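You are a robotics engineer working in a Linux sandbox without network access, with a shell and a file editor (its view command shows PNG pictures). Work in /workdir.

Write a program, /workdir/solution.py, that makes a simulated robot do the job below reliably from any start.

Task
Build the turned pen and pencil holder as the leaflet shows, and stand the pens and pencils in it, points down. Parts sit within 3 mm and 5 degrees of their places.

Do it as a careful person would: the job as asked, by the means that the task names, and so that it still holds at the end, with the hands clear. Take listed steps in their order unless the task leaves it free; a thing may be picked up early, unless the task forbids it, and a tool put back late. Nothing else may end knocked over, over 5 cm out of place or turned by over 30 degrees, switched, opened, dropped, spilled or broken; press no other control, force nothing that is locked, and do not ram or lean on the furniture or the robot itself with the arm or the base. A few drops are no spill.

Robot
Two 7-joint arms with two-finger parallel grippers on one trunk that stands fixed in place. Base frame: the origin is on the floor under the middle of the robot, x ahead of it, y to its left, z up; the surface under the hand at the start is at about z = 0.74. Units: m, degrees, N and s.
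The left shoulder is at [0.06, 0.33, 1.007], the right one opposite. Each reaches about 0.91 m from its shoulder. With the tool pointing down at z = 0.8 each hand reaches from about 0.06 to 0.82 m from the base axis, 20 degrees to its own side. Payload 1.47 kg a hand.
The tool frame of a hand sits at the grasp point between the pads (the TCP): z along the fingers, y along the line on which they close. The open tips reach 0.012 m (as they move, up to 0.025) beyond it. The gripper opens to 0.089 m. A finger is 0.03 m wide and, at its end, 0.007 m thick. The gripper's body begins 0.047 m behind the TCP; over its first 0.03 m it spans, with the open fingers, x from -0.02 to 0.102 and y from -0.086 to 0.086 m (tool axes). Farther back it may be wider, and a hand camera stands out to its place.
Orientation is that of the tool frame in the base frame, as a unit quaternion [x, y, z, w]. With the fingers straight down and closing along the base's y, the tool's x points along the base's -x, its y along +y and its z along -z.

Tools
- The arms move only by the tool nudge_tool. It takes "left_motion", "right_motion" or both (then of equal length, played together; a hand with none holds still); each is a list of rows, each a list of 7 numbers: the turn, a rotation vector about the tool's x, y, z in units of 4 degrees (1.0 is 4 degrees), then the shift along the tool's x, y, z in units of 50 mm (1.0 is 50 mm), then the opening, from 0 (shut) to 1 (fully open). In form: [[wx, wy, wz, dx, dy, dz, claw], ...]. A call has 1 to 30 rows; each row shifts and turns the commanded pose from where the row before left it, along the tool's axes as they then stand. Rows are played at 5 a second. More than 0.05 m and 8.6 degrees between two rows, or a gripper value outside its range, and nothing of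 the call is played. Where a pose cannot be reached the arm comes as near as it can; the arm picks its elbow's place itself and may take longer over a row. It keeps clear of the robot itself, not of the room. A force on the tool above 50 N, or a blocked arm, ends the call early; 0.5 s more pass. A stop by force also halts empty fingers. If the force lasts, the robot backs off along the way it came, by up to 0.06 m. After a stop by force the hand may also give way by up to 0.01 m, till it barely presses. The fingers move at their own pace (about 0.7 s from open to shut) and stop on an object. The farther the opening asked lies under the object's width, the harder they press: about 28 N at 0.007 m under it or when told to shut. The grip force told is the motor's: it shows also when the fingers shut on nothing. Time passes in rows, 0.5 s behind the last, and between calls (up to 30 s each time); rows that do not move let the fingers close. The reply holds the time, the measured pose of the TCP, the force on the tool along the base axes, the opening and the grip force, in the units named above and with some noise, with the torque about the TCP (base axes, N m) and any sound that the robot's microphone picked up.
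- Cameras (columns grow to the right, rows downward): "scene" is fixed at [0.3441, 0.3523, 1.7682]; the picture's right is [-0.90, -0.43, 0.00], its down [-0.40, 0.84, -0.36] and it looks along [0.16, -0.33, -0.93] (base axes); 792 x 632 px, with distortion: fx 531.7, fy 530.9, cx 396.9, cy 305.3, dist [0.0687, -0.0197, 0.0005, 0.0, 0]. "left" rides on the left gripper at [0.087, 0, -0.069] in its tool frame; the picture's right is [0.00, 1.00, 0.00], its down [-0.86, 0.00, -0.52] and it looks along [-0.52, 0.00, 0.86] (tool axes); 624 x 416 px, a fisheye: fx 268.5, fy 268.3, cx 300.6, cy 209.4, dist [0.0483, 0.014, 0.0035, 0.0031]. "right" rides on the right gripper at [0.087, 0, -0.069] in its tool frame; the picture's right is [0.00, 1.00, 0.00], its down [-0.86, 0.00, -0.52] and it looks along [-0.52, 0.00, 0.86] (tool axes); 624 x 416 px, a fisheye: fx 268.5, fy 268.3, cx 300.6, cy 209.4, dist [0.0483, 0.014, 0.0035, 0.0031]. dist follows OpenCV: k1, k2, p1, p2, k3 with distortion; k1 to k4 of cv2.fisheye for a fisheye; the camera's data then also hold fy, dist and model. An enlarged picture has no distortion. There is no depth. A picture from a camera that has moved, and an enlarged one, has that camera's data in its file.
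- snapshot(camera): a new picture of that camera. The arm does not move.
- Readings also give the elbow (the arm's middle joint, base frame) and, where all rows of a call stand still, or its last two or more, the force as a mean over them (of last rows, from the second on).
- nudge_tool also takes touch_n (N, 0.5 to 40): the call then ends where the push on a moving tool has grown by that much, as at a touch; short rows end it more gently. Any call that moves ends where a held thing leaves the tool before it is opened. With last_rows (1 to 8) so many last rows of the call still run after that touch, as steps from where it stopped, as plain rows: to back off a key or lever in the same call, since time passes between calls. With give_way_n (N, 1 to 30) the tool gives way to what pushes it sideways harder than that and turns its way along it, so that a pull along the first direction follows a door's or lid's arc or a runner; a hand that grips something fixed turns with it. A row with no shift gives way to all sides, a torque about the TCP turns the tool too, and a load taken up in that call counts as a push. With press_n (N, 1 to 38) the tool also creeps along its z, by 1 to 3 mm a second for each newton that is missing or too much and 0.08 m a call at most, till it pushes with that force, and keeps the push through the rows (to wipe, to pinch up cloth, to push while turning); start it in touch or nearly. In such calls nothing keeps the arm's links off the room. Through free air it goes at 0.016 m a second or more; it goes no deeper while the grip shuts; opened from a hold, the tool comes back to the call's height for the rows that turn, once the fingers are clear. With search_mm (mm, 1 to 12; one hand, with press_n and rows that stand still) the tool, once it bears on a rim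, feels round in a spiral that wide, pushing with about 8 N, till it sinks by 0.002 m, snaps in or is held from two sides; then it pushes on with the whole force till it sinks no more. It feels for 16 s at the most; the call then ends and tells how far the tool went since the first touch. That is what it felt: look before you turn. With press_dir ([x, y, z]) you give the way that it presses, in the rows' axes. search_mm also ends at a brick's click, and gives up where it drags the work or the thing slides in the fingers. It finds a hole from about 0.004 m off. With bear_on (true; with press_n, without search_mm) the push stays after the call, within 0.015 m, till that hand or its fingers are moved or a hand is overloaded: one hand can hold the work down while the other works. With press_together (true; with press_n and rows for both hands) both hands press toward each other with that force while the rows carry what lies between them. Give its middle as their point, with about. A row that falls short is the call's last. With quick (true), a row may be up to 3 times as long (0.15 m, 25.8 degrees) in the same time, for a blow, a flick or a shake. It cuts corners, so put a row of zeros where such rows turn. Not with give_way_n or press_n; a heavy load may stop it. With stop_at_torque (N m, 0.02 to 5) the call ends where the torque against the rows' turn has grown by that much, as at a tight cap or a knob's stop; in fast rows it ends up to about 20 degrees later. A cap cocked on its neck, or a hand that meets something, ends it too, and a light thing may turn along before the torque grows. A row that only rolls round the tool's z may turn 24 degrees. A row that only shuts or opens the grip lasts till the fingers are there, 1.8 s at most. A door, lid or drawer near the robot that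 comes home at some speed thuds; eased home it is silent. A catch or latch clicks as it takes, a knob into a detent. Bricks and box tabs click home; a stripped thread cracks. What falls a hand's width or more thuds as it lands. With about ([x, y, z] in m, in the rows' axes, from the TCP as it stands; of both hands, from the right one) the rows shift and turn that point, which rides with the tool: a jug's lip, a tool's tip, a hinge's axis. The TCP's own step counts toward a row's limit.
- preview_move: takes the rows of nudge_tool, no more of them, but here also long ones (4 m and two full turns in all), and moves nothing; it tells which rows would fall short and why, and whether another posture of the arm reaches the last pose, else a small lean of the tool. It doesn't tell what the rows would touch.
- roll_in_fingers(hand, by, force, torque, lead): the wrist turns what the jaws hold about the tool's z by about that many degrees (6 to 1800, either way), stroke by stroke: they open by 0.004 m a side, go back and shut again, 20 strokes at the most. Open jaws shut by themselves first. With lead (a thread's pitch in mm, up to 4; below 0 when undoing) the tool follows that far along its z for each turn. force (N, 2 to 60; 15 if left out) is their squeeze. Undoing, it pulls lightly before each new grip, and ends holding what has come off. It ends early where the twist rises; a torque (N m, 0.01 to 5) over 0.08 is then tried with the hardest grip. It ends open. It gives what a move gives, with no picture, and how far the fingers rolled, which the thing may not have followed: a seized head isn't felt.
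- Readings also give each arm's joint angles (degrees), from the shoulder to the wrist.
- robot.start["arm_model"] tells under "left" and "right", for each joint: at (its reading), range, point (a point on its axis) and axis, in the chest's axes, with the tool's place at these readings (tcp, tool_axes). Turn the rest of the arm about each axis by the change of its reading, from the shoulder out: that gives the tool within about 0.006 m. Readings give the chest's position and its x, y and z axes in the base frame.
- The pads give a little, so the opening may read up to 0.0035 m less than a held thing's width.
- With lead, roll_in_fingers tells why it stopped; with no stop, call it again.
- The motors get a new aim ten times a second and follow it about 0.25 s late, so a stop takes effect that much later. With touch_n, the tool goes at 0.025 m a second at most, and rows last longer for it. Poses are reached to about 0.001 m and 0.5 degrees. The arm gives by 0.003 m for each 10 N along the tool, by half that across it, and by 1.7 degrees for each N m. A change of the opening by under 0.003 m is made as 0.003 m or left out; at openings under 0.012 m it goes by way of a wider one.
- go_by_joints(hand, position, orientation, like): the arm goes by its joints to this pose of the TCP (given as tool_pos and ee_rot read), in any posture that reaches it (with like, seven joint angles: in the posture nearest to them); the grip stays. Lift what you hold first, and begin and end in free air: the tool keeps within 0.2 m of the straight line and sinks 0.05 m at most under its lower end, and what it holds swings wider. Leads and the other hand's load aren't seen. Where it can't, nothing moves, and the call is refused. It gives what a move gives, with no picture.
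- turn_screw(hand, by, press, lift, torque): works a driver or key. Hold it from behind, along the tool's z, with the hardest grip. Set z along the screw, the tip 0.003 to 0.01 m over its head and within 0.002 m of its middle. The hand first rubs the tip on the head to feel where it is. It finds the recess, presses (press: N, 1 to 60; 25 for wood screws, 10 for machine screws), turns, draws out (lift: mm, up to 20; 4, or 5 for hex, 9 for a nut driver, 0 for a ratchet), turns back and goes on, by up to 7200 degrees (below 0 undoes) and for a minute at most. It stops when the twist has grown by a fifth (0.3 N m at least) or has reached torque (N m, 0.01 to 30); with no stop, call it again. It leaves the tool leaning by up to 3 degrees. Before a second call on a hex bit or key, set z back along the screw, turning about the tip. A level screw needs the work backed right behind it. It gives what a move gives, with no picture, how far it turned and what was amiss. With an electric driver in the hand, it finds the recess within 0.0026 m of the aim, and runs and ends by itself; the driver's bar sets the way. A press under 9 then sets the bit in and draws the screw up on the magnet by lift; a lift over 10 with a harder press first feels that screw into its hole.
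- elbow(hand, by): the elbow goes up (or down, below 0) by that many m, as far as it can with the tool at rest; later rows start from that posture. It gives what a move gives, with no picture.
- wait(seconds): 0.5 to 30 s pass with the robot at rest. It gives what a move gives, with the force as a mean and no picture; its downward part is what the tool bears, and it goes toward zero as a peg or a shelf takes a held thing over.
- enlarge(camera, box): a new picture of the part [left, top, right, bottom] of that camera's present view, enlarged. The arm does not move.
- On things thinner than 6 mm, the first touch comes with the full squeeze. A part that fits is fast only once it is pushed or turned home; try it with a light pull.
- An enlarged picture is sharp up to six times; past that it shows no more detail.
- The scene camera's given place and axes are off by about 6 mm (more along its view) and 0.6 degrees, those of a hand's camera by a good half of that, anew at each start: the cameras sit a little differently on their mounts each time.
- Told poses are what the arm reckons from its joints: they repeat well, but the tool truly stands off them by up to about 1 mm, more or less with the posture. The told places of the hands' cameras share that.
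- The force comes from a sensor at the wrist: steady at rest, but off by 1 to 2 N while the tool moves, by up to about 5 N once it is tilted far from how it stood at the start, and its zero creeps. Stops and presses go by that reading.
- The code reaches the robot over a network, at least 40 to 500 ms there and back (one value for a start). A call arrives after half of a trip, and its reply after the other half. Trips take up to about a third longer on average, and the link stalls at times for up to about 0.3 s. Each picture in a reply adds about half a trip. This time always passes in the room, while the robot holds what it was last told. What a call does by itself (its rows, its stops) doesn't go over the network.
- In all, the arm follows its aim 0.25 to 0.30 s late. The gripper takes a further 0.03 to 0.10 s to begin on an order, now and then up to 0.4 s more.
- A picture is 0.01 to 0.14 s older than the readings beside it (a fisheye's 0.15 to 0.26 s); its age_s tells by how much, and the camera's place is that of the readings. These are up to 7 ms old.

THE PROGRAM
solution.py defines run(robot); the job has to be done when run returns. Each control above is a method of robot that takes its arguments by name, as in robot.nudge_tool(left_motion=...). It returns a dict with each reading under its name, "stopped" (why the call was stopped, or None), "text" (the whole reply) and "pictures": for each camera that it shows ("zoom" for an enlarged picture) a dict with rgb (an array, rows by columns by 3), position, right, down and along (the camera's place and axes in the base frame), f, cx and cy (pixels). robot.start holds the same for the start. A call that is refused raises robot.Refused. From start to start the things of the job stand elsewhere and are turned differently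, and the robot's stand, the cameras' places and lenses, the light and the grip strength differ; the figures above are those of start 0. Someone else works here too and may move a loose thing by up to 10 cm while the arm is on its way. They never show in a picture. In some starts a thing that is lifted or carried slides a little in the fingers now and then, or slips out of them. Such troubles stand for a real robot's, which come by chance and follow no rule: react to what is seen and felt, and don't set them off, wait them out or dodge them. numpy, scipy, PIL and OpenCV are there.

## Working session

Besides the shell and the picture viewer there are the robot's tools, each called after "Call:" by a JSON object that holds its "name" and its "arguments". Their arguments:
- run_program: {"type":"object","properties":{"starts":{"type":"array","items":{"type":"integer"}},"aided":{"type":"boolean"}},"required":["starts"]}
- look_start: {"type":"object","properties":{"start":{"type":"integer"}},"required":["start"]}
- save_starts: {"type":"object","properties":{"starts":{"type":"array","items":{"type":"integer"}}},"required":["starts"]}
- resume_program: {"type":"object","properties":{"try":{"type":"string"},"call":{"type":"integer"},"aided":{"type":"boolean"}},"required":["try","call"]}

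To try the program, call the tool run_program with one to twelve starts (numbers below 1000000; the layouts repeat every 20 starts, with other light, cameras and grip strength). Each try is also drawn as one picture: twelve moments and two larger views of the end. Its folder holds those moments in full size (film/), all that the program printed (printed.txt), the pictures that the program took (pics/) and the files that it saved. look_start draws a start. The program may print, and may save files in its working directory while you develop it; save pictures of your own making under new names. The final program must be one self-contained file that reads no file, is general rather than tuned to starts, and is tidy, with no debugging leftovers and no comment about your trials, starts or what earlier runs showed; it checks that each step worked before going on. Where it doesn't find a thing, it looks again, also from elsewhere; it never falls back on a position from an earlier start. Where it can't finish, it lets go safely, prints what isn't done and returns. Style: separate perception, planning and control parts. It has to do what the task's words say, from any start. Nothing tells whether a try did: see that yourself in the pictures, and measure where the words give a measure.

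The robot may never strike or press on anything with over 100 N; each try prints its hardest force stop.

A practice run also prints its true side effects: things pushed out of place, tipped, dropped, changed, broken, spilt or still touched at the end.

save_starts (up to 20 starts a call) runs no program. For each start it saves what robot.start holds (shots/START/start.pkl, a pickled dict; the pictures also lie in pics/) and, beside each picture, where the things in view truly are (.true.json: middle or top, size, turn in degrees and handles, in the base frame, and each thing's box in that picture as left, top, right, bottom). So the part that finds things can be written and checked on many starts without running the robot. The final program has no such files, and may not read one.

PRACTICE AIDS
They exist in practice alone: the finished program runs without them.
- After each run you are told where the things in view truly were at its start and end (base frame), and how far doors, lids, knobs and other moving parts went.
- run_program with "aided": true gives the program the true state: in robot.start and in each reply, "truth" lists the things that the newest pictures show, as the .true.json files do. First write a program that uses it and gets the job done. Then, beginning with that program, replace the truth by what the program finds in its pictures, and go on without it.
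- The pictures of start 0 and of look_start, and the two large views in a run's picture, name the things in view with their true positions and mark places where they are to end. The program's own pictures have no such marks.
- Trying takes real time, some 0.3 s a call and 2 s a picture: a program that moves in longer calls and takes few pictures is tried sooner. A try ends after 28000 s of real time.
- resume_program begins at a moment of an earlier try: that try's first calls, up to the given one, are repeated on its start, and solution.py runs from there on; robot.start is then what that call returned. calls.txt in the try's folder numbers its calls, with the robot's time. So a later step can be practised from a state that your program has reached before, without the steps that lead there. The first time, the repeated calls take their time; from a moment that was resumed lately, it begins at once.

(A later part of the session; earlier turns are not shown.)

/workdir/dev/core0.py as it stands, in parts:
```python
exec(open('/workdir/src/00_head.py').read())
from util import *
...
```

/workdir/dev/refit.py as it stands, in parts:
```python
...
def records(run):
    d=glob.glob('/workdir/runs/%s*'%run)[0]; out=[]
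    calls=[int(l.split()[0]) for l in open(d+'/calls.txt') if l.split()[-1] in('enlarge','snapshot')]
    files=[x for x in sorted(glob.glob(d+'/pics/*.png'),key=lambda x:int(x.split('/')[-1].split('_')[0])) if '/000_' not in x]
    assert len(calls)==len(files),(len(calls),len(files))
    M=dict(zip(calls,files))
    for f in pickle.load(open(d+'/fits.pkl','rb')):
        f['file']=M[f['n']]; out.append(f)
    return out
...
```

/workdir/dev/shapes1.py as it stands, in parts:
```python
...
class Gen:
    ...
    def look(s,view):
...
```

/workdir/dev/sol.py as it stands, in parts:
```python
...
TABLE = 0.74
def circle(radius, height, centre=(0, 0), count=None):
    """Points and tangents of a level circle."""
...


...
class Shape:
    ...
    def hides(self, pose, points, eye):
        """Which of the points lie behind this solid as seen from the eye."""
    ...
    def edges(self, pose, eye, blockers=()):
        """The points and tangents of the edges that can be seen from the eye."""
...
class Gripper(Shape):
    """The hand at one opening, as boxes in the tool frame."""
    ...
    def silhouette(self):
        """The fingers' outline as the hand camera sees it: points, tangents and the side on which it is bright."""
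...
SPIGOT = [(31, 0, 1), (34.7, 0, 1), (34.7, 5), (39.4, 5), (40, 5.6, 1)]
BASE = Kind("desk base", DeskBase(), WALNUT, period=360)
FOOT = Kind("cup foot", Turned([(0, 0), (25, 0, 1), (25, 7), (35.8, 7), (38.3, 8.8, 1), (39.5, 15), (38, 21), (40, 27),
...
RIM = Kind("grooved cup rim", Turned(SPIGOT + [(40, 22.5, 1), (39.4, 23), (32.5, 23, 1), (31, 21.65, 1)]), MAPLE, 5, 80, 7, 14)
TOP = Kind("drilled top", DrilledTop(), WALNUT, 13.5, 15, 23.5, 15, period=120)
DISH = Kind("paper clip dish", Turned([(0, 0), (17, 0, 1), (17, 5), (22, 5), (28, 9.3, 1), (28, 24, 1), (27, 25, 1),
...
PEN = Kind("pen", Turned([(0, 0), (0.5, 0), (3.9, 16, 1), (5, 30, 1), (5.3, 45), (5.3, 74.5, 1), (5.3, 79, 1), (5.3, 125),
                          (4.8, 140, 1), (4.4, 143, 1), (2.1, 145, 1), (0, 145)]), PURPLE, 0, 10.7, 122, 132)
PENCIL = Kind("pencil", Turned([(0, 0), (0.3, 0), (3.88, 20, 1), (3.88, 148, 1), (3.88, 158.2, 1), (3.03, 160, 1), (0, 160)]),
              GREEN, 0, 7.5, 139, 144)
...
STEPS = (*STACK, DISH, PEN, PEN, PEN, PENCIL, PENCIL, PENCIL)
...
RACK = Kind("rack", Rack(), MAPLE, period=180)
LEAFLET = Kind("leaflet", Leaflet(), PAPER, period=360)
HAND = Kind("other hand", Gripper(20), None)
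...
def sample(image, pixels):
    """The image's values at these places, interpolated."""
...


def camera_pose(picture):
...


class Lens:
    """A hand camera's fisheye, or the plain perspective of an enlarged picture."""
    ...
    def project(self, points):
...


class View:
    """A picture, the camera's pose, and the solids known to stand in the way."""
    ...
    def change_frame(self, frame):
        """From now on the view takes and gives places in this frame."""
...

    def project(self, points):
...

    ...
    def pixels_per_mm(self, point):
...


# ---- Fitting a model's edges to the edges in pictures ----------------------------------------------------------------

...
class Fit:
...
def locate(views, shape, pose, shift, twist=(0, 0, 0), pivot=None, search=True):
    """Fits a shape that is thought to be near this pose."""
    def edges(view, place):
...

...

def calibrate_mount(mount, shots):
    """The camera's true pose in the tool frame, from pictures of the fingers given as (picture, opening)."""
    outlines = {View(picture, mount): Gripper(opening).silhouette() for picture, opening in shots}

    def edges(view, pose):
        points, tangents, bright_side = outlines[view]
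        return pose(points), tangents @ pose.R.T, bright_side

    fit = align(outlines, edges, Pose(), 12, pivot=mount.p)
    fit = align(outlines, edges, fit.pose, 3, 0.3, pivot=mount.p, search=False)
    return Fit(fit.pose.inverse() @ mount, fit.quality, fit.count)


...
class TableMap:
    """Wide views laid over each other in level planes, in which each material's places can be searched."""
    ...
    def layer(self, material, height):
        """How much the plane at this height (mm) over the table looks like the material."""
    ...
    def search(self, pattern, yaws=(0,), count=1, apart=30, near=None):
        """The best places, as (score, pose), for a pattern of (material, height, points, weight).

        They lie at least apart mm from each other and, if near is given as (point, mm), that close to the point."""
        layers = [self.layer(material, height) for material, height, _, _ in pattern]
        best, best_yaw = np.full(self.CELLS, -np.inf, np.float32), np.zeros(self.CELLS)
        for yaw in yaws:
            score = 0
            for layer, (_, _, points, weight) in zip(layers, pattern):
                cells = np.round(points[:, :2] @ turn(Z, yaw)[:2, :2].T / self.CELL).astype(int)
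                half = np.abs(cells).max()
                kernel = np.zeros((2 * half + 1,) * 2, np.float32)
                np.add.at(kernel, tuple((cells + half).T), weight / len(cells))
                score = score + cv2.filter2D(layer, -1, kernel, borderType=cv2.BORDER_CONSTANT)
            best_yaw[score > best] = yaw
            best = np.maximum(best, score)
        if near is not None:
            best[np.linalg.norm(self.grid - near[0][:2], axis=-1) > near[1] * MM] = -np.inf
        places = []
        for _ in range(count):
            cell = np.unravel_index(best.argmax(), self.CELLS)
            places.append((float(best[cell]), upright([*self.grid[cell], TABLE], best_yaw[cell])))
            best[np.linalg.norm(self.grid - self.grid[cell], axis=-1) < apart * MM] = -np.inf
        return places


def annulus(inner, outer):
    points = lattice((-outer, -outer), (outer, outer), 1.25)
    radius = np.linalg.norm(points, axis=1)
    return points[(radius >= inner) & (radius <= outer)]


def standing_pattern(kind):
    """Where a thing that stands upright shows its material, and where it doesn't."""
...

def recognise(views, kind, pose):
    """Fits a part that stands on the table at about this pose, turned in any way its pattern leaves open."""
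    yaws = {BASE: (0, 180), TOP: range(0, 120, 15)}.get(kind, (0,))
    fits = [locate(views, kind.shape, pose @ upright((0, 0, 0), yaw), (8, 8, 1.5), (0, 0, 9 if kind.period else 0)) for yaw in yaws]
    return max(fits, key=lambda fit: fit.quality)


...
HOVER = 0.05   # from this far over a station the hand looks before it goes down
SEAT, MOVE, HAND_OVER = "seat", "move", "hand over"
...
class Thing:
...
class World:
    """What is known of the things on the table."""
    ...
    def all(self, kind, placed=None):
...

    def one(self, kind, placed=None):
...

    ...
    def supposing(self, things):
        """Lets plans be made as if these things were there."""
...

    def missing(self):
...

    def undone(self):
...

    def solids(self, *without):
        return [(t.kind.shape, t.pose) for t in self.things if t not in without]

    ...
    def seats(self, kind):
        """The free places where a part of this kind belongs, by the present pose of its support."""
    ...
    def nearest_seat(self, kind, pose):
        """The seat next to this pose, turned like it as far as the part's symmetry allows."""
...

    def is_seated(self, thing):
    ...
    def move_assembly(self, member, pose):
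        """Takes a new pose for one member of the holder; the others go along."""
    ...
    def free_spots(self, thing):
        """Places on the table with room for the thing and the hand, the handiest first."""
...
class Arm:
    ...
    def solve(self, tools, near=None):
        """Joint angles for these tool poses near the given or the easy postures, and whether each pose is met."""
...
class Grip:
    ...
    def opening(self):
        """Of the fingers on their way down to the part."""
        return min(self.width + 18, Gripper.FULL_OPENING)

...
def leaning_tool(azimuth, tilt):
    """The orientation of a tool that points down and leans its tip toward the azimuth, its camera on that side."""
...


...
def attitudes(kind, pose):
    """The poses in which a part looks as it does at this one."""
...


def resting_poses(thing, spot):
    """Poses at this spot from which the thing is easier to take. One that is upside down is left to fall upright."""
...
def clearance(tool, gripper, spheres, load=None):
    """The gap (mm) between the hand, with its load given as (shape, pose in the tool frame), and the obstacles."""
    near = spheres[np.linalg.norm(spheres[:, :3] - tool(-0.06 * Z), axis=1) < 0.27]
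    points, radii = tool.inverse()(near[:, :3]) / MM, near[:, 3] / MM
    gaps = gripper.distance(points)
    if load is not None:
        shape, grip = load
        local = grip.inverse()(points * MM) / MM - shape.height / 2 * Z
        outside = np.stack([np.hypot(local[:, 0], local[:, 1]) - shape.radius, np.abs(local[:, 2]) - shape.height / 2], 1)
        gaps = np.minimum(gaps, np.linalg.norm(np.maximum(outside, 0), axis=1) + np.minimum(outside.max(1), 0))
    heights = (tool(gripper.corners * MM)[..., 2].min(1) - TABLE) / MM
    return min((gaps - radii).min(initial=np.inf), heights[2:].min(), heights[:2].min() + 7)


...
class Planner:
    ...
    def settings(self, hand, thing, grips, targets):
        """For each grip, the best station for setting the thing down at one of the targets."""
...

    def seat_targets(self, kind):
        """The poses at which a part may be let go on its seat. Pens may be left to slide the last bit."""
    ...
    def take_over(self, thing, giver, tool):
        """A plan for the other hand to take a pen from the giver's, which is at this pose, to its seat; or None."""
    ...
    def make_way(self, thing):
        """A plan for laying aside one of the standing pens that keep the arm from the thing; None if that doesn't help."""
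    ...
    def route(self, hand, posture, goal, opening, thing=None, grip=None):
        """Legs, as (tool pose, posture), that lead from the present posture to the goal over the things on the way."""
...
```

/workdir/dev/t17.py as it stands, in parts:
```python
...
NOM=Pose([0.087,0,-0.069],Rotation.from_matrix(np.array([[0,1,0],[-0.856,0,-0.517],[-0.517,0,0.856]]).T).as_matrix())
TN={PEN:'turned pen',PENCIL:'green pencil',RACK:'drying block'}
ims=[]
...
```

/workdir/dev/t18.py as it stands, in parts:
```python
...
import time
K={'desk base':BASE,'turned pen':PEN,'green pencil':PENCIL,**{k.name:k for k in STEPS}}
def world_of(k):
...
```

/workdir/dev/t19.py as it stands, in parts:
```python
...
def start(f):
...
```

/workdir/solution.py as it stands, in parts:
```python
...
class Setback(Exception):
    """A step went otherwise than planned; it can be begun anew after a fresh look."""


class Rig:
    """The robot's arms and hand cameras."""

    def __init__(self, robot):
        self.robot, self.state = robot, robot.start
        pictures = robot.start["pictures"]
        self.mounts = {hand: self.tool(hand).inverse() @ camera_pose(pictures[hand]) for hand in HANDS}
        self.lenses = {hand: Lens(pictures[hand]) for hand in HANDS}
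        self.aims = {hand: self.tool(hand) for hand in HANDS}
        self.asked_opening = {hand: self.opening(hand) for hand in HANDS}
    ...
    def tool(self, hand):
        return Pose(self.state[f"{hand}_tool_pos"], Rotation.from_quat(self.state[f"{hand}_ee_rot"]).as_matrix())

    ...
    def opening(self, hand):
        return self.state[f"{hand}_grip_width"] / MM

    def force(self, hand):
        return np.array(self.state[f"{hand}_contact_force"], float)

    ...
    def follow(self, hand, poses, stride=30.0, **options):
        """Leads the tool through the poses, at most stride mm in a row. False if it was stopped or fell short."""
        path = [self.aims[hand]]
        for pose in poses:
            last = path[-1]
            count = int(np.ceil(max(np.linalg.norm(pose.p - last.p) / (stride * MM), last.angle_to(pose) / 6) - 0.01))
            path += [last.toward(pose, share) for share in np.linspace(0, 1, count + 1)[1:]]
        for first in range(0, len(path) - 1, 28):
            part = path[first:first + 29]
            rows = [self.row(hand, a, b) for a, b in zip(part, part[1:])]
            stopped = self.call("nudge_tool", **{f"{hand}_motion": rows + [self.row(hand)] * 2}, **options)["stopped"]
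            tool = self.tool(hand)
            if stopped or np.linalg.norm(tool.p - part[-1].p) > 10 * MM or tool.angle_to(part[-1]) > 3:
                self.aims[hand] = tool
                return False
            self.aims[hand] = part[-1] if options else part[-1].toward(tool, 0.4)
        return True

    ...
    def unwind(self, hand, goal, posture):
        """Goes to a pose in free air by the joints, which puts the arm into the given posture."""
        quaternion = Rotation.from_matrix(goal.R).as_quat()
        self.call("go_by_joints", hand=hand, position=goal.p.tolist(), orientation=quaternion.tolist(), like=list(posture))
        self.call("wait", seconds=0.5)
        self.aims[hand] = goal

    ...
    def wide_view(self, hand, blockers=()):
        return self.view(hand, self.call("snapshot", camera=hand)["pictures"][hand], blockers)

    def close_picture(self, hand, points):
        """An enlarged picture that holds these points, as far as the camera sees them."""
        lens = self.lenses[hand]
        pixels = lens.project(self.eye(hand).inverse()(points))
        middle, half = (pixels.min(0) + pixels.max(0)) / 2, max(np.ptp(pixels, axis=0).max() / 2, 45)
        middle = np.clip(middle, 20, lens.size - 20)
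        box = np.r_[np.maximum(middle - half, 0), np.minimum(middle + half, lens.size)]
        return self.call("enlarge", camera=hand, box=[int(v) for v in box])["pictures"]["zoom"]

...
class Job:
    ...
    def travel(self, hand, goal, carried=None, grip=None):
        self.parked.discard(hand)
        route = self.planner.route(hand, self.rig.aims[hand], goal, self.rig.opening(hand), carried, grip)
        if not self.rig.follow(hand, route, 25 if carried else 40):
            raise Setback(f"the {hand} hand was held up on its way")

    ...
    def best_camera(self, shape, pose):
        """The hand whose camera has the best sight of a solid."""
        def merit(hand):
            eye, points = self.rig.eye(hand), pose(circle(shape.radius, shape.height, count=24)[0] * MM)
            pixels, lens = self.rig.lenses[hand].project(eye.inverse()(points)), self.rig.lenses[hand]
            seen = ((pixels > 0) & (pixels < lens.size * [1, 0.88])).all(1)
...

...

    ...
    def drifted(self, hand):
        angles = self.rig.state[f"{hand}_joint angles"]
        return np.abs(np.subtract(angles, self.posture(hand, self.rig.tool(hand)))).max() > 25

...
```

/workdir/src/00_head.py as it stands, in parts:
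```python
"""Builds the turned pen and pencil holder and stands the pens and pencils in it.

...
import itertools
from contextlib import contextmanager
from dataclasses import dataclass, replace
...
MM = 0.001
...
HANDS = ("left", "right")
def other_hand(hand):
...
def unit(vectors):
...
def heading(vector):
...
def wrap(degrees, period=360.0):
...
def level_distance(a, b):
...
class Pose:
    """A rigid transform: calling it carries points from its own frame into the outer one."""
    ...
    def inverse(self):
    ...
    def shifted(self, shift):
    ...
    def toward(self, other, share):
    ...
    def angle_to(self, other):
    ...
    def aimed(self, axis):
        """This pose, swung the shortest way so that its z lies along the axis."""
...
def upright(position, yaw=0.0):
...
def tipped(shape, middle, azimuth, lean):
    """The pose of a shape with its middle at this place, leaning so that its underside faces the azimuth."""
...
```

```bash
cd /workdir && python3 - <<'E'
p='src/30_planning.py'; s=open(p).read()
def rep(a,b):
    global s
    assert s.count(a)==1,(s.count(a),a); s=s.replace(a,b)
rep("heights[2:].min(), heights[:2].min() + 7)","heights[2:].min(), np.inf if heights[:2].min() > 0 else 0)")
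rep("return min(self.width + 18, Gripper.FULL_OPENING)","return min(self.width + (12 if self.width < 12 else 18), Gripper.FULL_OPENING)")
open(p,'w').write(s)

p='src/20_perception.py'; s=open(p).read()
rep('''def calibrate_mount(''','''def refine(views, kind, pose, shift):
    """Fits a part that is thought to be within shift mm of this pose. It counts as tilted only if that fits better."""
    swivel = 6 if kind.period or pose.lean > 10 else 0
    slack = 1.5 if kind.slender or pose.lean > 0.5 else 0
    fit = locate(views, kind.shape, pose, (shift, shift, 3), (slack, slack, swivel))
    askew = locate(views, kind.shape, pose, (shift, shift, 8), (7, 7, swivel))
    fit = askew if askew.quality > fit.quality + 0.03 else fit
    return fit if kind.period else replace(fit, pose=Pose(fit.pose.p, pose.R).aimed(fit.pose.R[:, 2]))


def calibrate_mount(''')
rep('''def annulus(''','''    def search_rod(self, kind, others):
        """The best place, as (score, pose), for a pen in any attitude, apart from the other pens at these poses."""
        shape, rng, images = kind.shape, np.random.default_rng(0), []
        self.layer(kind.material, 5)
        for view, mask, image in zip(self.views, self.masks, self.images[kind.material]):
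            mask = mask.copy()
            for pose in others:
                line = view.project(pose(np.linspace(0, shape.height, 6)[:, None] * Z * MM)).astype(np.int32)
                cv2.polylines(mask, [line], False, 0, int(18 * view.pixels_per_mm(pose.p)))
            images.append(np.dstack([image * mask, mask]))

        def colour(points):
            total = sum(sample(image, view.project(points)) for view, image in zip(self.views, images))
            return total[..., 0] / (total[..., 1] + 0.5)

        def scores(rods):
            middles, axes = rods[:, None, :3], unit(rods[:, None, 3:])
            shaft = middles + axes * np.linspace(-0.4, 0.4, 12)[:, None] * shape.height * MM
            aside = 0.016 * unit(np.cross(axes, Z))
            floating = middles[:, 0, 2] - np.abs(axes[:, 0, 2]) * shape.height / 2 * MM - TABLE - shape.radius * MM
            return (colour(shaft) - (colour(shaft + aside) + colour(shaft - aside)) / 2).mean(1) - np.maximum(2 * floating, -30 * floating)

        cells = np.concatenate([np.dstack([self.grid, np.full(self.CELLS, TABLE + z * MM)]).reshape(-1, 3) for z in (5, 25, 60)])
        marked = colour(cells)
        seeds = cells[rng.choice(len(cells), 8000, p=(marked + 1e-3).astype(float) ** 3 / ((marked + 1e-3).astype(float) ** 3).sum())]
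        axes = unit(rng.normal(size=seeds.shape) * (1, 1, 0) + Z * rng.normal(size=(len(seeds), 1)) * (seeds[:, 2:] - TABLE) * 20)
        rods = np.c_[seeds + axes * rng.uniform(-0.05, 0.05, (len(seeds), 1)), axes]
        for step in (0.008, 0.005, 0.003, 0.002, 0.001):
            leaders = rods[np.argsort(-scores(rods))[:40]]
            rods = np.concatenate([leaders, np.repeat(leaders, 40, 0) + rng.normal(size=(1600, 6)) * step * np.repeat((1, 12), 3)])
        axis = unit(leaders[0, 3:])
        return float(scores(leaders[:1])[0]), tipped(shape, leaders[0, :3], heading(-axis), np.degrees(np.arccos(axis[2])))


def annulus(''')
s=s.replace("        return places\n\n\n    def search_rod","        return places\n\n    def search_rod")
s+='''

def recognise_rod(views, kind, pose):
    """Fits a fallen pen, with its point at either end."""
    flipped = tipped(kind.shape, pose(kind.shape.middle * MM), heading(pose.R[:, 2]), 180 - pose.lean)
    starts = [start @ Pose(Z * along * MM) for start in (pose, flipped) for along in (-16, -8, 0, 8)]
    return max((refine(views, kind, start, 7) for start in starts), key=lambda fit: fit.quality)
'''
open(p,'w').write(s)
E
cat > src/40_control.py <<'E'


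# ======================================================================================================================
# Control
# ======================================================================================================================

class Setback(Exception):
    """A step went otherwise than planned; it can be begun anew after a fresh look."""


class Rig:
    """The robot's arms and hand cameras."""

    def __init__(self, robot):
        self.robot, self.state = robot, robot.start
        pictures = robot.start["pictures"]
        self.mounts = {hand: self.tool(hand).inverse() @ camera_pose(pictures[hand]) for hand in HANDS}
        self.lenses = {hand: Lens(pictures[hand]) for hand in HANDS}
        self.aims = {hand: self.tool(hand) for hand in HANDS}
        self.asked_opening = {hand: self.opening(hand) for hand in HANDS}

    def call(self, control, **arguments):
        try:
            reply = getattr(self.robot, control)(**arguments)
        except self.robot.Refused as refusal:
            raise Setback(f"{control} was refused: {refusal}") from None
        self.state = {**self.state, **reply}
        return reply

    def tool(self, hand):
        return Pose(self.state[f"{hand}_tool_pos"], Rotation.from_quat(self.state[f"{hand}_ee_rot"]).as_matrix())

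    def eye(self, hand):
        return self.tool(hand) @ self.mounts[hand]

    def posture(self, hand):
        return np.radians(self.state[f"{hand}_joint angles"])

    def opening(self, hand):
        return self.state[f"{hand}_grip_width"] / MM

    def holds(self, hand):
        return self.opening(hand) > self.asked_opening[hand] + 2.5

    def force(self, hand):
        return np.array(self.state[f"{hand}_contact_force"], float)

    def row(self, hand, start=None, end=None):
        step = Pose() if start is None else start.inverse() @ end
        twist = Rotation.from_matrix(step.R).as_rotvec(degrees=True)
        claw = np.clip(self.asked_opening[hand] / Gripper.FULL_OPENING, 0, 1)
        return [float(value) for value in (*twist / 4, *step.p / 0.05, claw)]

    def arrived(self, hand, goal, reply):
        tool = self.tool(hand)
        there = not reply["stopped"] and np.linalg.norm(tool.p - goal.p) < 10 * MM and tool.angle_to(goal) < 3
        self.aims[hand] = goal if there else tool
        return there

    def follow(self, hand, poses, stride=10.0, in_touch=False, **options):
        """Leads the tool straight through the poses, at most stride mm in a row. False if it was stopped or fell short."""
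        path = [self.aims[hand]]
        for pose in poses:
            last = path[-1]
            count = int(np.ceil(max(np.linalg.norm(pose.p - last.p) / (stride * MM), last.angle_to(pose) / 4) - 0.01))
            path += [last.toward(pose, share) for share in np.linspace(0, 1, count + 1)[1:]]
        for first in range(0, len(path) - 1, 28):
            part = path[first:first + 29]
            rows = [self.row(hand, a, b) for a, b in zip(part, part[1:])] + [self.row(hand)] * 2
            if not self.arrived(hand, part[-1], self.call("nudge_tool", **{f"{hand}_motion": rows}, **options)):
                return False
        if not (in_touch or options):
            self.aims[hand] = self.aims[hand].toward(self.tool(hand), 0.4)
        return True

    def shift(self, hand, way, stride=10.0, **options):
        return self.follow(hand, [self.aims[hand].shifted(way)], stride, **options)

    def swing(self, hand, legs):
        """Goes by the joints through these (tool pose, posture) pairs. False if it was stopped."""
        for goal, posture in legs:
            reply = self.call("go_by_joints", hand=hand, position=goal.p.tolist(), like=np.degrees(posture).tolist(),
                              orientation=Rotation.from_matrix(goal.R).as_quat().tolist())
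            if not self.arrived(hand, goal, reply):
                return False
        self.call("wait", seconds=0.5)
        return True

    def set_opening(self, hand, opening):
        self.asked_opening[hand] = opening
        self.call("nudge_tool", **{f"{hand}_motion": [self.row(hand)] * 3})

    def view(self, hand, picture, blockers):
        return View(picture, self.eye(hand), [(Gripper(self.opening(hand)), self.tool(hand)), *blockers])

    def wide_view(self, hand):
        return self.view(hand, self.call("snapshot", camera=hand)["pictures"][hand], ())

    def close_picture(self, hand, points):
        """An enlarged picture that holds these points, as far as the camera sees them."""
        lens = self.lenses[hand]
        pixels = np.clip(lens.project(self.eye(hand).inverse()(points)), 0, lens.size)
        middle, half = (pixels.min(0) + pixels.max(0)) / 2, max(np.ptp(pixels, axis=0).max() / 2, 45)
        middle = np.clip(middle, 20, lens.size - 20)
        box = np.r_[np.maximum(middle - half, 0), np.minimum(middle + half, lens.size)]
        return self.call("enlarge", camera=hand, box=[int(v) for v in box])["pictures"]["zoom"]

    def close_view(self, hand, shape, pose, margin, blockers=()):
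        """An enlarged view of a solid with a margin (mm) round it."""
        points = [pose(circle(shape.radius + margin, z, count=12)[0] * MM) for z in (-margin / 2, shape.height + margin / 2)]
        return self.view(hand, self.close_picture(hand, np.concatenate(points)), blockers)


class Scout:
    """Finds the things with the hand cameras, from wherever the hands are, and keeps the world up to date."""
    SEEN = 0.35

    def __init__(self, rig, world):
        self.rig, self.world = rig, world

    def calibrate(self, hand):
        """Finds out from its own fingers how the camera sits on the hand."""
        rig, shots = self.rig, []
        for opening in (22, 54, Gripper.FULL_OPENING):
            rig.set_opening(hand, opening)
            outline = Gripper(opening).silhouette()[0]
            around = rig.tool(hand)(np.concatenate([outline + 0.01 * side * axis for axis in (X, Y) for side in (1, -1)]))
            shots.append((rig.close_picture(hand, around), rig.opening(hand)))
        fit = calibrate_mount(rig.mounts[hand], shots)
        if fit.quality > 0.2:
            rig.mounts[hand] = fit.pose

    def best_camera(self, shape, pose):
        """The hand whose camera has the best sight of a solid."""
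        points = pose(np.concatenate([circle(shape.radius, z, count=12)[0] for z in (shape.height / 2, shape.height)]) * MM)

        def merit(hand):
            eye, lens = self.rig.eye(hand), self.rig.lenses[hand]
            pixels = lens.project(eye.inverse()(points))
            seen = ((pixels > 0) & (pixels < lens.size * [1, 0.88])).all(1)
            for solid, place in [(Gripper(self.rig.opening(hand)), self.rig.tool(hand)), *self.world.solids()]:
                seen &= ~solid.hides(place, points, eye.p) | (level_distance(place.p, pose.p) < 0.02)
            return seen.mean() * unit(eye.p - pose.p)[2]

        return max(HANDS, key=merit)

    def close_view(self, shape, pose):
        return self.rig.close_view(self.best_camera(shape, pose), shape, pose, 20, self.world.solids())

    def find_leaflet(self, table):
        pose = table.search(standing_pattern(LEAFLET), range(-30, 31, 3), near=((0.9, 0), 400))[0][1]
        self.world.things.append(Thing(LEAFLET, locate(table.views, LEAFLET.shape, pose, (8, 15, 0), (0, 0, 2)).pose))

    def find_holder(self, table):
        """Finds the base again, with all that has been built on it."""
        base = self.world.one(BASE)
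        for _, pose in table.search(standing_pattern(BASE), range(0, 180, 10), count=3, near=(base.pose.p, 150)):
            pose = upright(pose.p, base.pose.yaw + wrap(pose.yaw - base.pose.yaw, 180))
            view = self.rig.close_view(self.best_camera(BASE.shape, pose), BASE.shape, pose, 20)
            view.blockers += [(t.kind.shape, pose @ base.pose.inverse() @ t.pose) for t in self.world.things if t.placed and t is not base]
            fit = locate([view], BASE.shape, pose, (10, 10, 1.5), (0, 0, 9))
            if fit.quality > self.SEEN:
                return self.world.move_assembly(base, fit.pose)

    def find_racked(self, table):
        """Finds the pens that stand in the rack, and the rack under them."""
        world, rack = self.world, self.world.one(RACK)
        for kind in (PEN, PENCIL):
            for score, pose in table.search(standing_pattern(kind), count=STEPS.count(kind), apart=25):
                if score > 0.4 and kind in world.missing() and all(level_distance(pose.p, t.middle) > 0.025 for t in world.things if t is not rack):
                    world.things.append(Thing(kind, pose.shifted(Z * RACK.shape.FLOOR * MM)))
        row = [t.pose.p for t in world.things if t.kind.slender and t.stands and not t.placed]
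        if rack or row:
            near = (rack.pose.p, 150) if rack else (np.mean(row, 0), 120)
            pose = table.search(standing_pattern(RACK), range(0, 180, 4), near=near)[0][1]
            world.things = [t for t in world.things if t is not rack]
            world.things.append(Thing(RACK, locate(table.views, RACK.shape, pose, (8, 8, 0), (0, 0, 3)).pose))

    def find_standing(self, table):
        """Finds the missing parts that stand upright on the table."""
        world, close_views, found = self.world, [], []
        for kind in (kind for kind in world.missing() if not kind.slender):
            places = table.search(standing_pattern(kind), range(0, 180, 10) if kind is BASE else (0,), count=5, apart=50)
            places = [(score, pose) for score, pose in places if not world.occupied(pose.p)]
            for score, pose in places:
                if score < max(0.3, 0.7 * places[0][0]):
                    break
                view = next((v for p, r, v in close_views if level_distance(p, pose.p) < 0.015 and r >= kind.shape.radius), None)
                if view is None:
                    view = self.close_view(kind.shape, pose)
                    close_views.append((pose.p, kind.shape.radius, view))
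                fit = recognise([view], kind, pose)
                found.append((fit.quality + 0.3 * score, kind, fit))
        for _, kind, fit in sorted(found, key=lambda entry: -entry[0]):
            if fit.quality > self.SEEN and not world.one(kind) and not world.occupied(fit.pose.p):
                world.things.append(Thing(kind, fit.pose, placed=kind is BASE))

    def find_fallen_pens(self, table):
        world = self.world
        for kind in (PEN, PENCIL):
            rejected = []
            while kind in world.missing() and len(rejected) < 2:
                score, pose = table.search_rod(kind, [t.pose for t in world.all(kind)] + rejected)
                if score < 0.25:
                    break
                fit = recognise_rod([self.close_view(kind.shape, pose)], kind, pose)
                if fit.quality > self.SEEN:
                    world.things.append(Thing(kind, fit.pose))
                else:
                    rejected.append(pose)

    def take_stock(self, views):
        """Looks for all that is missing from the world."""
        table, world = TableMap(views), self.world
        if not world.one(LEAFLET):
            self.find_leaflet(table)
        if world.one(BASE):
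            self.find_holder(table)
        self.find_racked(table)
        self.find_standing(table)
        self.find_fallen_pens(table)

    def look_at(self, hand, thing, shift):
        """The thing's pose in a new enlarged picture, where it is within shift mm of its known one."""
        view = self.rig.close_view(hand, thing.kind.shape, thing.pose, shift + 4, self.world.solids(thing))
        fit = refine([view], thing.kind, thing.pose, shift)
        if fit.quality < self.SEEN:
            raise Setback(f"the {thing.kind.name} isn't where it was expected")
        return fit.pose

    def look_at_load(self, hand, thing, grip):
        """Corrects the grip by what the camera shows between the fingers."""
        kind, tool = thing.kind, self.rig.tool(hand)
        view = self.rig.close_view(hand, kind.shape, tool @ grip.pose, 12)
        view.change_frame(tool)
        pivot, fit = grip.pose.inverse()(Z * 0.01), Fit(grip.pose, 0.0, 0)
        for wider in (1, 3):
            twist = (3, 4 * wider, 4) if kind.period else (0.4, 4 * wider, 0.4)
            again = locate([view], kind.shape, grip.pose, (4 * wider, 1, 4 * wider), twist, pivot)
            fit = again if again.quality > fit.quality + 0.03 else fit
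            if fit.quality > 0.55:
                break
        if fit.quality < self.SEEN:
            raise Setback(f"the {kind.name} doesn't sit well in the fingers")
        grip.pose, thing.pose = fit.pose, tool @ fit.pose


@dataclass
class Load:
    """What a hand holds, how, and where it was taken from."""
    thing: Thing
    grip: Grip
    origin: Pose


class Job:
    LOOKOUTS = [((0.42, 0.47, 0), (0.50, 0.20, -10)), ((0.36, 0.25, -20), (0.60, 0.32, 10))]   # x, y and azimuth
    LOOKOUT_HEIGHT, LOOKOUT_TILT = 1.10, 30
    MOST_SETBACKS = 6

    def __init__(self, robot):
        self.rig, self.world = Rig(robot), World()
        self.scout, self.planner = Scout(self.rig, self.world), Planner(robot.start, self.world)
        self.loads = {}

    # ---- Getting about -----------------------------------------------------------------------------------------------

    def lookout(self, hand, x, y, azimuth):
        side = 1 if hand == "left" else -1
        return Pose((x, side * y, self.LOOKOUT_HEIGHT), leaning_tool(side * azimuth, self.LOOKOUT_TILT))

    def check_load(self, hand):
        if hand in self.loads and not self.rig.holds(hand):
            raise Setback(f"the {self.loads[hand].thing.kind.name} has slipped out of the fingers")

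    def expect(self, hand, arrived, where):
        self.check_load(hand)
        if not arrived:
            raise Setback(f"the {hand} hand was held up {where}")

    def travel(self, hand, goal):
        rig, load = self.rig, self.loads.get(hand)
        if np.linalg.norm(rig.tool(hand).p - goal.p) > 3 * MM or rig.tool(hand).angle_to(goal) > 2:
            carried = (load.thing, load.grip) if load else ()
            self.expect(hand, rig.swing(hand, self.planner.route(hand, rig.posture(hand), goal, rig.opening(hand), *carried)), "on its way")

    def park(self, hand):
        self.travel(hand, self.lookout(hand, *self.LOOKOUTS[0][0]))

    def prepare(self):
        """Brings the arms into their working posture and calibrates the cameras."""
        for hand in HANDS:
            home = self.lookout(hand, *self.LOOKOUTS[0][0])
            self.expect(hand, self.rig.swing(hand, [(home, self.planner.arms[hand].solve([home])[0][0])]), "on its way")
        for hand in HANDS:
            self.scout.calibrate(hand)

    def survey(self):
        """Finds all loose things anew, from further places if some are missing."""
        views = []
        for spots in self.LOOKOUTS:
            for spot in spots:
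                for hand in HANDS:
                    self.travel(hand, self.lookout(hand, *spot))
                views += [self.rig.wide_view(hand) for hand in HANDS]
            self.world.things = [t for t in self.world.things if t.placed or t.kind in (RACK, LEAFLET)]
            self.scout.take_stock(views)
            if not self.world.missing():
                break

    # ---- Taking ------------------------------------------------------------------------------------------------------

    def reach_for(self, plan):
        """Brings the open fingers round the thing, steered by two looks at it."""
        rig, hand, thing = self.rig, plan.hand, plan.thing
        held = plan.station.tool.inverse() @ thing.pose
        rig.set_opening(hand, plan.grip.opening)
        self.travel(hand, plan.station.tool.shifted(Z * HOVER))
        thing.pose = self.scout.look_at(hand, thing, 10)
        goal = thing.pose @ held.inverse()
        between_pads = unit(Z - goal.R[2, 1] * goal.R[:, 1])
        rig.follow(hand, [goal.shifted(between_pads * HOVER * 0.8)])
        if not rig.follow(hand, [goal], 5, touch_n=6) and np.linalg.norm(rig.tool(hand).p - goal.p) > 4 * MM:
            raise Setback(f"the fingers met something beside the {thing.kind.name}")
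        thing.pose = self.scout.look_at(hand, thing, 3)
        if thing.kind.slender and not thing.stands:
            rig.shift(hand, -Z * 5 * MM, 1, touch_n=3)
            rig.follow(hand, [rig.tool(hand).shifted(Z * 0.5 * MM)], in_touch=True)

    def grasp(self, plan):
        rig, hand, thing = self.rig, plan.hand, plan.thing
        self.reach_for(plan)
        rig.set_opening(hand, max(plan.grip.width - 9, 0))
        if abs(rig.opening(hand) - plan.grip.width) > 3:
            raise Setback(f"the fingers missed the {thing.kind.name}")
        self.loads[hand] = Load(thing, replace(plan.grip, pose=rig.tool(hand).inverse() @ thing.pose), thing.pose)

    def take(self, plan):
        self.park(other_hand(plan.hand))
        self.grasp(plan)
        rise = max(self.planner.rise(plan.thing, plan.thing.pose), 0.02)
        self.expect(plan.hand, self.rig.shift(plan.hand, Z * rise), "when lifting")

    def release(self, hand):
        load = self.loads.pop(hand)
        load.thing.pose = self.rig.tool(hand) @ load.grip.pose
        self.rig.set_opening(hand, load.grip.release)

    def station_for(self, hand, targets):
        load = self.loads[hand]
        station = self.planner.settings(hand, load.thing, [load.grip], targets)[0]
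        if station is None:
            raise Setback(f"the {load.thing.kind.name} can't be set down as it is held")
        return station

    def hand_over(self, giver, targets):
        """Holds a pen upright and lets the other hand take it by its top; returns that hand."""
        rig, world, load = self.rig, self.world, self.loads[giver]
        self.travel(giver, self.station_for(giver, targets).tool)
        load.thing.pose = rig.tool(giver) @ load.grip.pose
        plan = self.planner.take_over(load.thing, giver, rig.tool(giver))
        if plan is None:
            raise Setback(f"the other hand can't take the {load.thing.kind.name}")
        with world.supposing(world.things + [Thing(HAND, rig.tool(giver))]):
            self.grasp(plan)
        self.release(giver)
        self.expect(giver, rig.shift(giver, -0.1 * rig.tool(giver).R[:, 2], 20), "when drawing back")
        self.park(giver)
        return plan.hand

    # ---- Setting down ------------------------------------------------------------------------------------------------

    def lower(self, hand, goal, pressing):
        """Lowers the load to the goal in small steps and gives way to what pushes it aside. False if it sticks on the way."""
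        rig, idle = self.rig, self.rig.force(hand)
        for _ in range(60):
            push, above = rig.force(hand) - idle, rig.tool(hand).p[2] - goal.p[2]
            if push[2] > (13 if pressing else 7) or above < (0.9 * MM if push[2] > 2 or not pressing else -4 * MM):
                break
            aside = 0.35 * MM * push * [1, 1, 0] if np.hypot(*push[:2]) > 0.8 else 0
            step = 2.5 * MM if pressing else np.clip(above, MM, 5 * MM)
            self.expect(hand, rig.shift(hand, aside - Z * step, 2.5, in_touch=True), "when lowering")
        rig.follow(hand, [rig.tool(hand)], in_touch=True)
        return rig.tool(hand).p[2] - goal.p[2] < 2 * MM

    def set_down(self, hand, targets):
        """Puts the load down at one of these poses away from the holder."""
        rig, thing = self.rig, self.loads[hand].thing
        goal = self.station_for(hand, targets).tool
        self.travel(hand, goal.shifted(Z * max(self.planner.rise(thing, goal @ self.loads[hand].grip.pose), HOVER)))
        if rig.follow(hand, [goal.shifted(Z * 0.006)], 5, touch_n=4):
            self.lower(hand, goal, pressing=True)
        self.check_load(hand)
        self.release(hand)
        rig.shift(hand, Z * HOVER)

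    def stand_off(self, hand, goal):
        """A pose short of the goal from which the camera sees the support past the load."""
        load = self.loads[hand]
        tool = goal.shifted(Z * self.planner.rise(load.thing, goal @ load.grip.pose)
                            + np.cross(goal.R[:, 1], Z) * (load.thing.kind.shape.radius + 35) * MM)
        gripper, spheres = Gripper(load.grip.width), self.world.spheres(load.thing)
        while clearance(tool, gripper, spheres, (load.thing.kind.shape, load.grip.pose)) < Planner.CARRY_GAP:
            tool = tool.shifted(Z * 0.01)
        return tool

    def fit_in(self, hand):
        """Sets the load on its seat, and checks that it sits there."""
        rig, world, load = self.rig, self.world, self.loads[hand]
        thing, grip, kind = load.thing, load.grip, load.thing.kind
        self.scout.look_at_load(hand, thing, grip)
        station, support = self.station_for(hand, self.planner.seat_targets(kind)), world.support(kind)
        target = station.tool @ grip.pose
        lift = Z * (target.p[2] - world.nearest_seat(kind, target).p[2])
        self.travel(hand, self.stand_off(hand, station.tool))
        self.scout.look_at_load(hand, thing, grip)
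        for member in [world.one(BASE), support] if kind is TOP else [support]:
            world.move_assembly(member, self.scout.look_at(hand, member, 8))
        seat = world.nearest_seat(kind, target)
        target = seat.shifted(lift)
        mouth = support.pose.p[2] + (TOP.shape.FACE if kind.slender else support.kind.shape.height) * MM
        entry, goal = Z * (mouth - target.p[2]), target @ grip.pose.inverse()
        over = Pose([*goal.p[:2], rig.aims[hand].p[2]], goal.R)
        self.expect(hand, rig.follow(hand, [over, goal.shifted(entry + Z * 0.008)], 15), "over the holder")
        self.scout.look_at_load(hand, thing, grip)
        goal = target @ grip.pose.inverse()
        self.expect(hand, rig.follow(hand, [goal.shifted(entry + Z * 0.003)]), "over the holder")
        if not self.lower(hand, goal, pressing=not kind.slender):
            rig.follow(hand, [over])
            raise Setback(f"the {kind.name} doesn't go home")
        self.check_load(hand)
        self.release(hand)
        rig.shift(hand, Z * HOVER)
        thing.pose = seat
        thing.pose = self.scout.look_at(hand, thing, 3)
        if not world.is_seated(thing):
            raise Setback(f"the {kind.name} doesn't sit right")
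        thing.placed = True

    # ---- The job -----------------------------------------------------------------------------------------------------

    def advance(self, kind):
        """Makes one move toward getting a part of this kind seated."""
        loose = sorted(self.world.all(kind, placed=False), key=lambda t: (not t.stands, t.pose.p[0]))
        if not loose or not self.world.support(kind):
            raise Setback(f"the {kind.name if not loose else BASE.name} can't be found")
        plan = next(filter(None, map(self.planner.plan, loose)), None) or self.planner.make_way(loose[0])
        if plan is None:
            raise Setback(f"the {kind.name} can't be reached")
        self.take(plan)
        if plan.purpose == MOVE:
            self.set_down(plan.hand, plan.targets)
            self.survey()
        else:
            self.fit_in(self.hand_over(plan.hand, plan.targets) if plan.purpose == HAND_OVER else plan.hand)

    def free_hands(self):
        """Puts back what the hands still hold, and raises them."""
        rig = self.rig
        for hand, load in list(self.loads.items()):
            if rig.holds(hand):
                spots = self.world.free_spots(load.thing)
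                for targets in [attitudes(load.thing.kind, load.origin), *(resting_poses(load.thing, spot) for spot in spots)]:
                    with suppress(Setback):
                        self.set_down(hand, targets)
                        break
        for hand, load in self.loads.items():
            if rig.holds(hand):
                rig.shift(hand, Z * (TABLE - rig.tool(hand).p[2]), 5, touch_n=4)
            rig.set_opening(hand, load.grip.opening)
            self.world.things.remove(load.thing)
        self.loads.clear()
        for hand in HANDS:
            rig.shift(hand, Z * np.clip(self.LOOKOUT_HEIGHT - 0.05 - rig.tool(hand).p[2], 0, HOVER))

    def build(self):
        self.prepare()
        setbacks, fresh = 0, False
        while self.world.undone() and setbacks < self.MOST_SETBACKS:
            steps_left = len(self.world.undone())
            try:
                if not fresh:
                    self.survey()
                self.advance(self.world.undone()[0])
                fresh = True
            except Setback as setback:
                print(f"Setback: {setback}.")
                self.free_hands()
                fresh = False
            setbacks = 0 if len(self.world.undone()) < steps_left else setbacks + 1
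        for hand in HANDS:
            self.park(hand)
        print("Not done:", *(kind.name for kind in self.world.undone()))


def run(robot):
    Job(robot).build()
E
python3 - <<'E'
p='/workdir/src/00_head.py'; s=open(p).read()
s=s.replace("import contextmanager","import contextmanager, suppress"); open(p,'w').write(s)
p='/workdir/src/30_planning.py'; s=open(p).read()
s=s.replace('''    def solids(self''','''    def occupied(self, place):
        return any(level_distance(t.middle, place) < 0.05 for t in self.things if not t.kind.slender)

    def solids(self''',1); open(p,'w').write(s)
E
cat > dev/rec.py <<'E'


# ---- development recorder -------------------------------------------------------------------------------------------
import os, pickle, time, traceback
_LOG = open('trace.txt', 'w'); _S = dict(n=0, rig=None, truth=None, fits=[], tables=[], frame=Pose())
def _log(*a):
    print(*[np.round(x, 2).tolist() if isinstance(x, np.ndarray) else round(float(x), 2) if isinstance(x, (float, np.floating)) else x for x in a], file=_LOG, flush=True)
def _n(): return '#%d' % _S['n']
_call = Rig.call
def _rcall(self, control, **kw):
    _S['rig'] = self; _S['n'] += 1
    try: r = _call(self, control, **kw)
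    except Setback as e: _log(' ', _n(), 'REFUSED', e); raise
    if r.get('truth') and r.get('pictures'): _S['truth'] = r['truth']
    if r.get('stopped'): _log(' ', _n(), 'STOPPED', r['stopped'][:110])
    for line in r['text'].split('\n'):
        if any(w in line.lower() for w in ('sound', 'thud', 'click', 'heard')): _log(' ', _n(), 'TEXT', line[:200])
    return r
Rig.call = _rcall
_follow = Rig.follow
def _rfollow(self, hand, poses, stride=10.0, **o):
    p0 = self.tool(hand).p; ok = _follow(self, hand, poses, stride, **o); t = self.tool(hand)
    _log(' ', _n(), 'move', hand[0], '%.1fmm' % (np.linalg.norm(poses[-1].p - p0) / MM), 'err', (t.p - poses[-1].p) / MM, t.angle_to(poses[-1]), 'F', self.force(hand), '' if ok else 'NOT OK', o or '')
    return ok
Rig.follow = _rfollow
_swing = Rig.swing
def _rswing(self, hand, legs):
    c = self.state['clock']; ok = _swing(self, hand, legs); t = self.tool(hand)
    _log(' ', _n(), 'swing', hand[0], len(legs), 'legs %.1fs' % (self.state['clock'] - c), 'top %.3f' % max(l[0].p[2] for l in legs), 'to', np.round(t.p, 3).tolist(), 'err', (t.p - legs[-1][0].p) / MM, t.angle_to(legs[-1][0]), '' if ok else 'NOT OK', np.round(np.degrees(self.posture(hand))).astype(int), 'off', np.degrees(np.abs(self.posture(hand) - legs[-1][1]).max()))
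    return ok
Rig.swing = _rswing
_NAMES = {id(k.shape): k.name for k in (BASE, *STEPS, RACK, LEAFLET)}
def _truth_error(name, shape, pose):
    tn = {'pen': 'turned pen', 'pencil': 'green pencil', 'rack': 'drying block'}.get(name, name)
    T = [t for t in _S['truth'] or [] if t['name'] == tn]
    if not T: return ''
    c = pose(Z * shape.height / 2 * MM); t = min(T, key=lambda t: np.linalg.norm(c - t['centre']))
    return 'TRUTH d=%s tilt %s' % (np.round((c - t['centre']) / MM, 1).tolist(), t['tilt']) + (' dyaw %.1f' % wrap(pose.yaw - t['yaw'], 120) if name in ('drilled top', 'desk base') else '')
def _record(tag, views, shape, pose, fit, extra=''):
    name = _NAMES.get(id(shape), '?'); w = _S['frame'] @ fit.pose if fit.pose.p[2] < 0.5 else fit.pose
    _log(' ', _n(), tag, name, 'q', fit.quality, 'n', fit.count, 'moved', (fit.pose.p - pose.p) / MM, 'lean', w.lean, 'turned', fit.pose.angle_to(pose), _truth_error(name, shape, w), extra)
    if len(views) == 1:
        v = views[0]
        im = np.clip(255 * (v.rgb / 255) ** 0.75, 0, 255).astype(np.uint8)[:, :, ::-1].copy()
        for u in v.project(shape.edges(fit.pose, v.pose.p, v.blockers)[0]):
            if np.abs(u).max() < 3000: cv2.circle(im, (int(round(u[0])), int(round(u[1]))), 1, (255, 255, 0), -1)
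        cv2.putText(im, '%d %s q%.2f' % (_S['n'], name, fit.quality), (5, 20), 0, .7, (0, 255, 255), 2)
        cv2.imwrite('fit_%03d_%s.jpg' % (_S['n'], name.replace(' ', '_')), im)
        _S['fits'].append(dict(n=v.n, tag=tag, name=name, q=fit.quality, cam=(v.pose.p, v.pose.R), start=(pose.p, pose.R), fit=(fit.pose.p, fit.pose.R), truth=_S['truth'], blockers=_blk(v)))
def _blk(v): return [(_NAMES.get(id(s)) or s.half * 2, p.p, p.R) for s, p in v.blockers]
def _wrap_fit(fname, by_kind):
    inner = globals()[fname]
    def outer(views, what, pose, *a, **kw):
        depth = _S.get('depth', 0); _S['depth'] = depth + 1
        try: fit = inner(views, what, pose, *a, **kw)
        finally: _S['depth'] = depth
        if depth == 0: _record(fname, views, what.shape if by_kind else what, pose, fit)
        return fit
    globals()[fname] = outer
_wrap_fit('locate', False)
for _f in ('refine', 'recognise', 'recognise_rod', 'recognise_fallen'):
    if _f in globals(): _wrap_fit(_f, True)
_vi = View.__init__
def _rvi(self, *a, **kw): _vi(self, *a, **kw); self.n = _S['n']
View.__init__ = _rvi
_cf = View.change_frame
def _rcf(self, frame): _S['frame'] = frame; _cf(self, frame)
View.change_frame = _rcf
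_ts = Scout.take_stock
def _rts(self, views, *a):
    _S['tables'].append(dict(n=_S['n'], views=[dict(n=v.n, cam=(v.pose.p, v.pose.R), blockers=_blk(v)) for v in views], truth=_S['truth'], things=[(t.kind.name, t.pose.p, t.pose.R, t.placed) for t in self.world.things]))
    t = time.time(); _ts(self, views, *a); _log(_n(), 'STOCK', len(views), 'views, missing', [k.name for k in self.world.missing()], '%.0fs' % (time.time() - t))
Scout.take_stock = _rts
_sr = TableMap.search_rod
def _rsr(self, kind, *a):
    score, pose = _sr(self, kind, *a); _log(' ', _n(), 'rod', kind.name, score, np.round(pose(kind.shape.middle * MM), 3).tolist(), 'lean', pose.lean, _truth_error(kind.name, kind.shape, pose)); return score, pose
TableMap.search_rod = _rsr
_take = Job.take
def _rtake(self, r):
    _log(_n(), 'PLAN', r.thing.kind.name, r.purpose, np.round(r.thing.middle, 3).tolist(), 'lean %.0f' % r.thing.pose.lean, 'cost', r.cost, r.hand, 'tilt %.0f' % (180 - r.station.tool.lean), 'az %.0f' % heading(np.cross(Z, r.station.tool.R[:, 1])), 't=%.0f' % self.rig.state['clock'])
    return _take(self, r)
Job.take = _rtake
_si = Setback.__init__
def _rsi(self, *a): Exception.__init__(self, *a); _log(_n(), 'SETBACK', *a)
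Setback.__init__ = _rsi
_is = World.is_seated
def _ris(self, thing):
    ok = _is(self, thing)
    if self.support(thing.kind) and self.seats(thing.kind): _log(_n(), 'SEATED' if ok else 'UNSEATED', thing.kind.name, (thing.pose.p - self.nearest_seat(thing.kind, thing.pose).p) / MM, thing.pose.lean)
    return ok
World.is_seated = _ris
_run = run
def run(robot):
    try: _run(robot)
    except Exception: _log(traceback.format_exc()); print(traceback.format_exc()[-200:])
    pickle.dump(_S['fits'], open('fits.pkl', 'wb')); pickle.dump(_S['tables'], open('tables.pkl', 'wb'))
E
cat > dev/drop_pens.py <<'E'

# ---- development: let go of some loads on the way, to practise recovery ----------------------------------------------
_DROP = dict(kinds={PEN: 1, PENCIL: 1}, rng=None, job=None)
_ji = Job.__init__
def _dji(self, robot): _ji(self, robot); _DROP['job'] = self; _DROP['rng'] = np.random.default_rng(int(abs(self.rig.mounts['left'].p[0] + robot.start['pictures']['scene']['position'][0]) * 1e6))
Job.__init__ = _dji
_dsw = Rig.swing
def _dswing(self, hand, legs):
    load = _DROP['job'].loads.get(hand)
    if load and _DROP['kinds'].get(load.thing.kind, 0) > 0 and _DROP['rng'].random() < 0.7:
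        _DROP['kinds'][load.thing.kind] -= 1
        pts = [self.tool(hand)] + [l[0] for l in legs]; d = np.r_[0, np.cumsum([np.linalg.norm(a.p - b.p) for a, b in zip(pts, pts[1:])])]
        at = _DROP['rng'].uniform(0.05, 1) * d[-1]; k = int(np.searchsorted(d, at)) - 1
        _dsw(self, hand, legs[:k]) if k else None
        asked = self.asked_opening[hand]; a = self.aims[hand]; b = a.toward(pts[k + 1], (at - d[k]) / (d[k + 1] - d[k]))
        n = int(max(np.linalg.norm(b.p - a.p) / 0.025, a.angle_to(b) / 6)) + 1; path = [a.toward(b, s) for s in np.linspace(0, 1, n + 1)]
        rows = [self.row(hand, u, v) for u, v in zip(path, path[1:])]; rows[-1][6] = min(1, (load.grip.width + 9) / 89)
        self.call('nudge_tool', **{hand + '_motion': rows + [[0] * 6 + [rows[-1][6]]] * 6}); self.aims[hand] = self.tool(hand)
        _log(_n(), 'DROPPED', load.thing.kind.name, np.round((self.tool(hand) @ load.grip.pose).p, 3).tolist())
        self.set_opening(hand, asked); return False
    return _dsw(self, hand, legs)
Rig.swing = _dswing
E
python3 dev/build.py rec.py drop_pens.py && python3 -c "
import ast;ast.parse(open('solution.py').read())"; python3 -m pyflakes dev/sol.py 2>&1 | head
```

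```text
python3.13: No module named pyflakes
```

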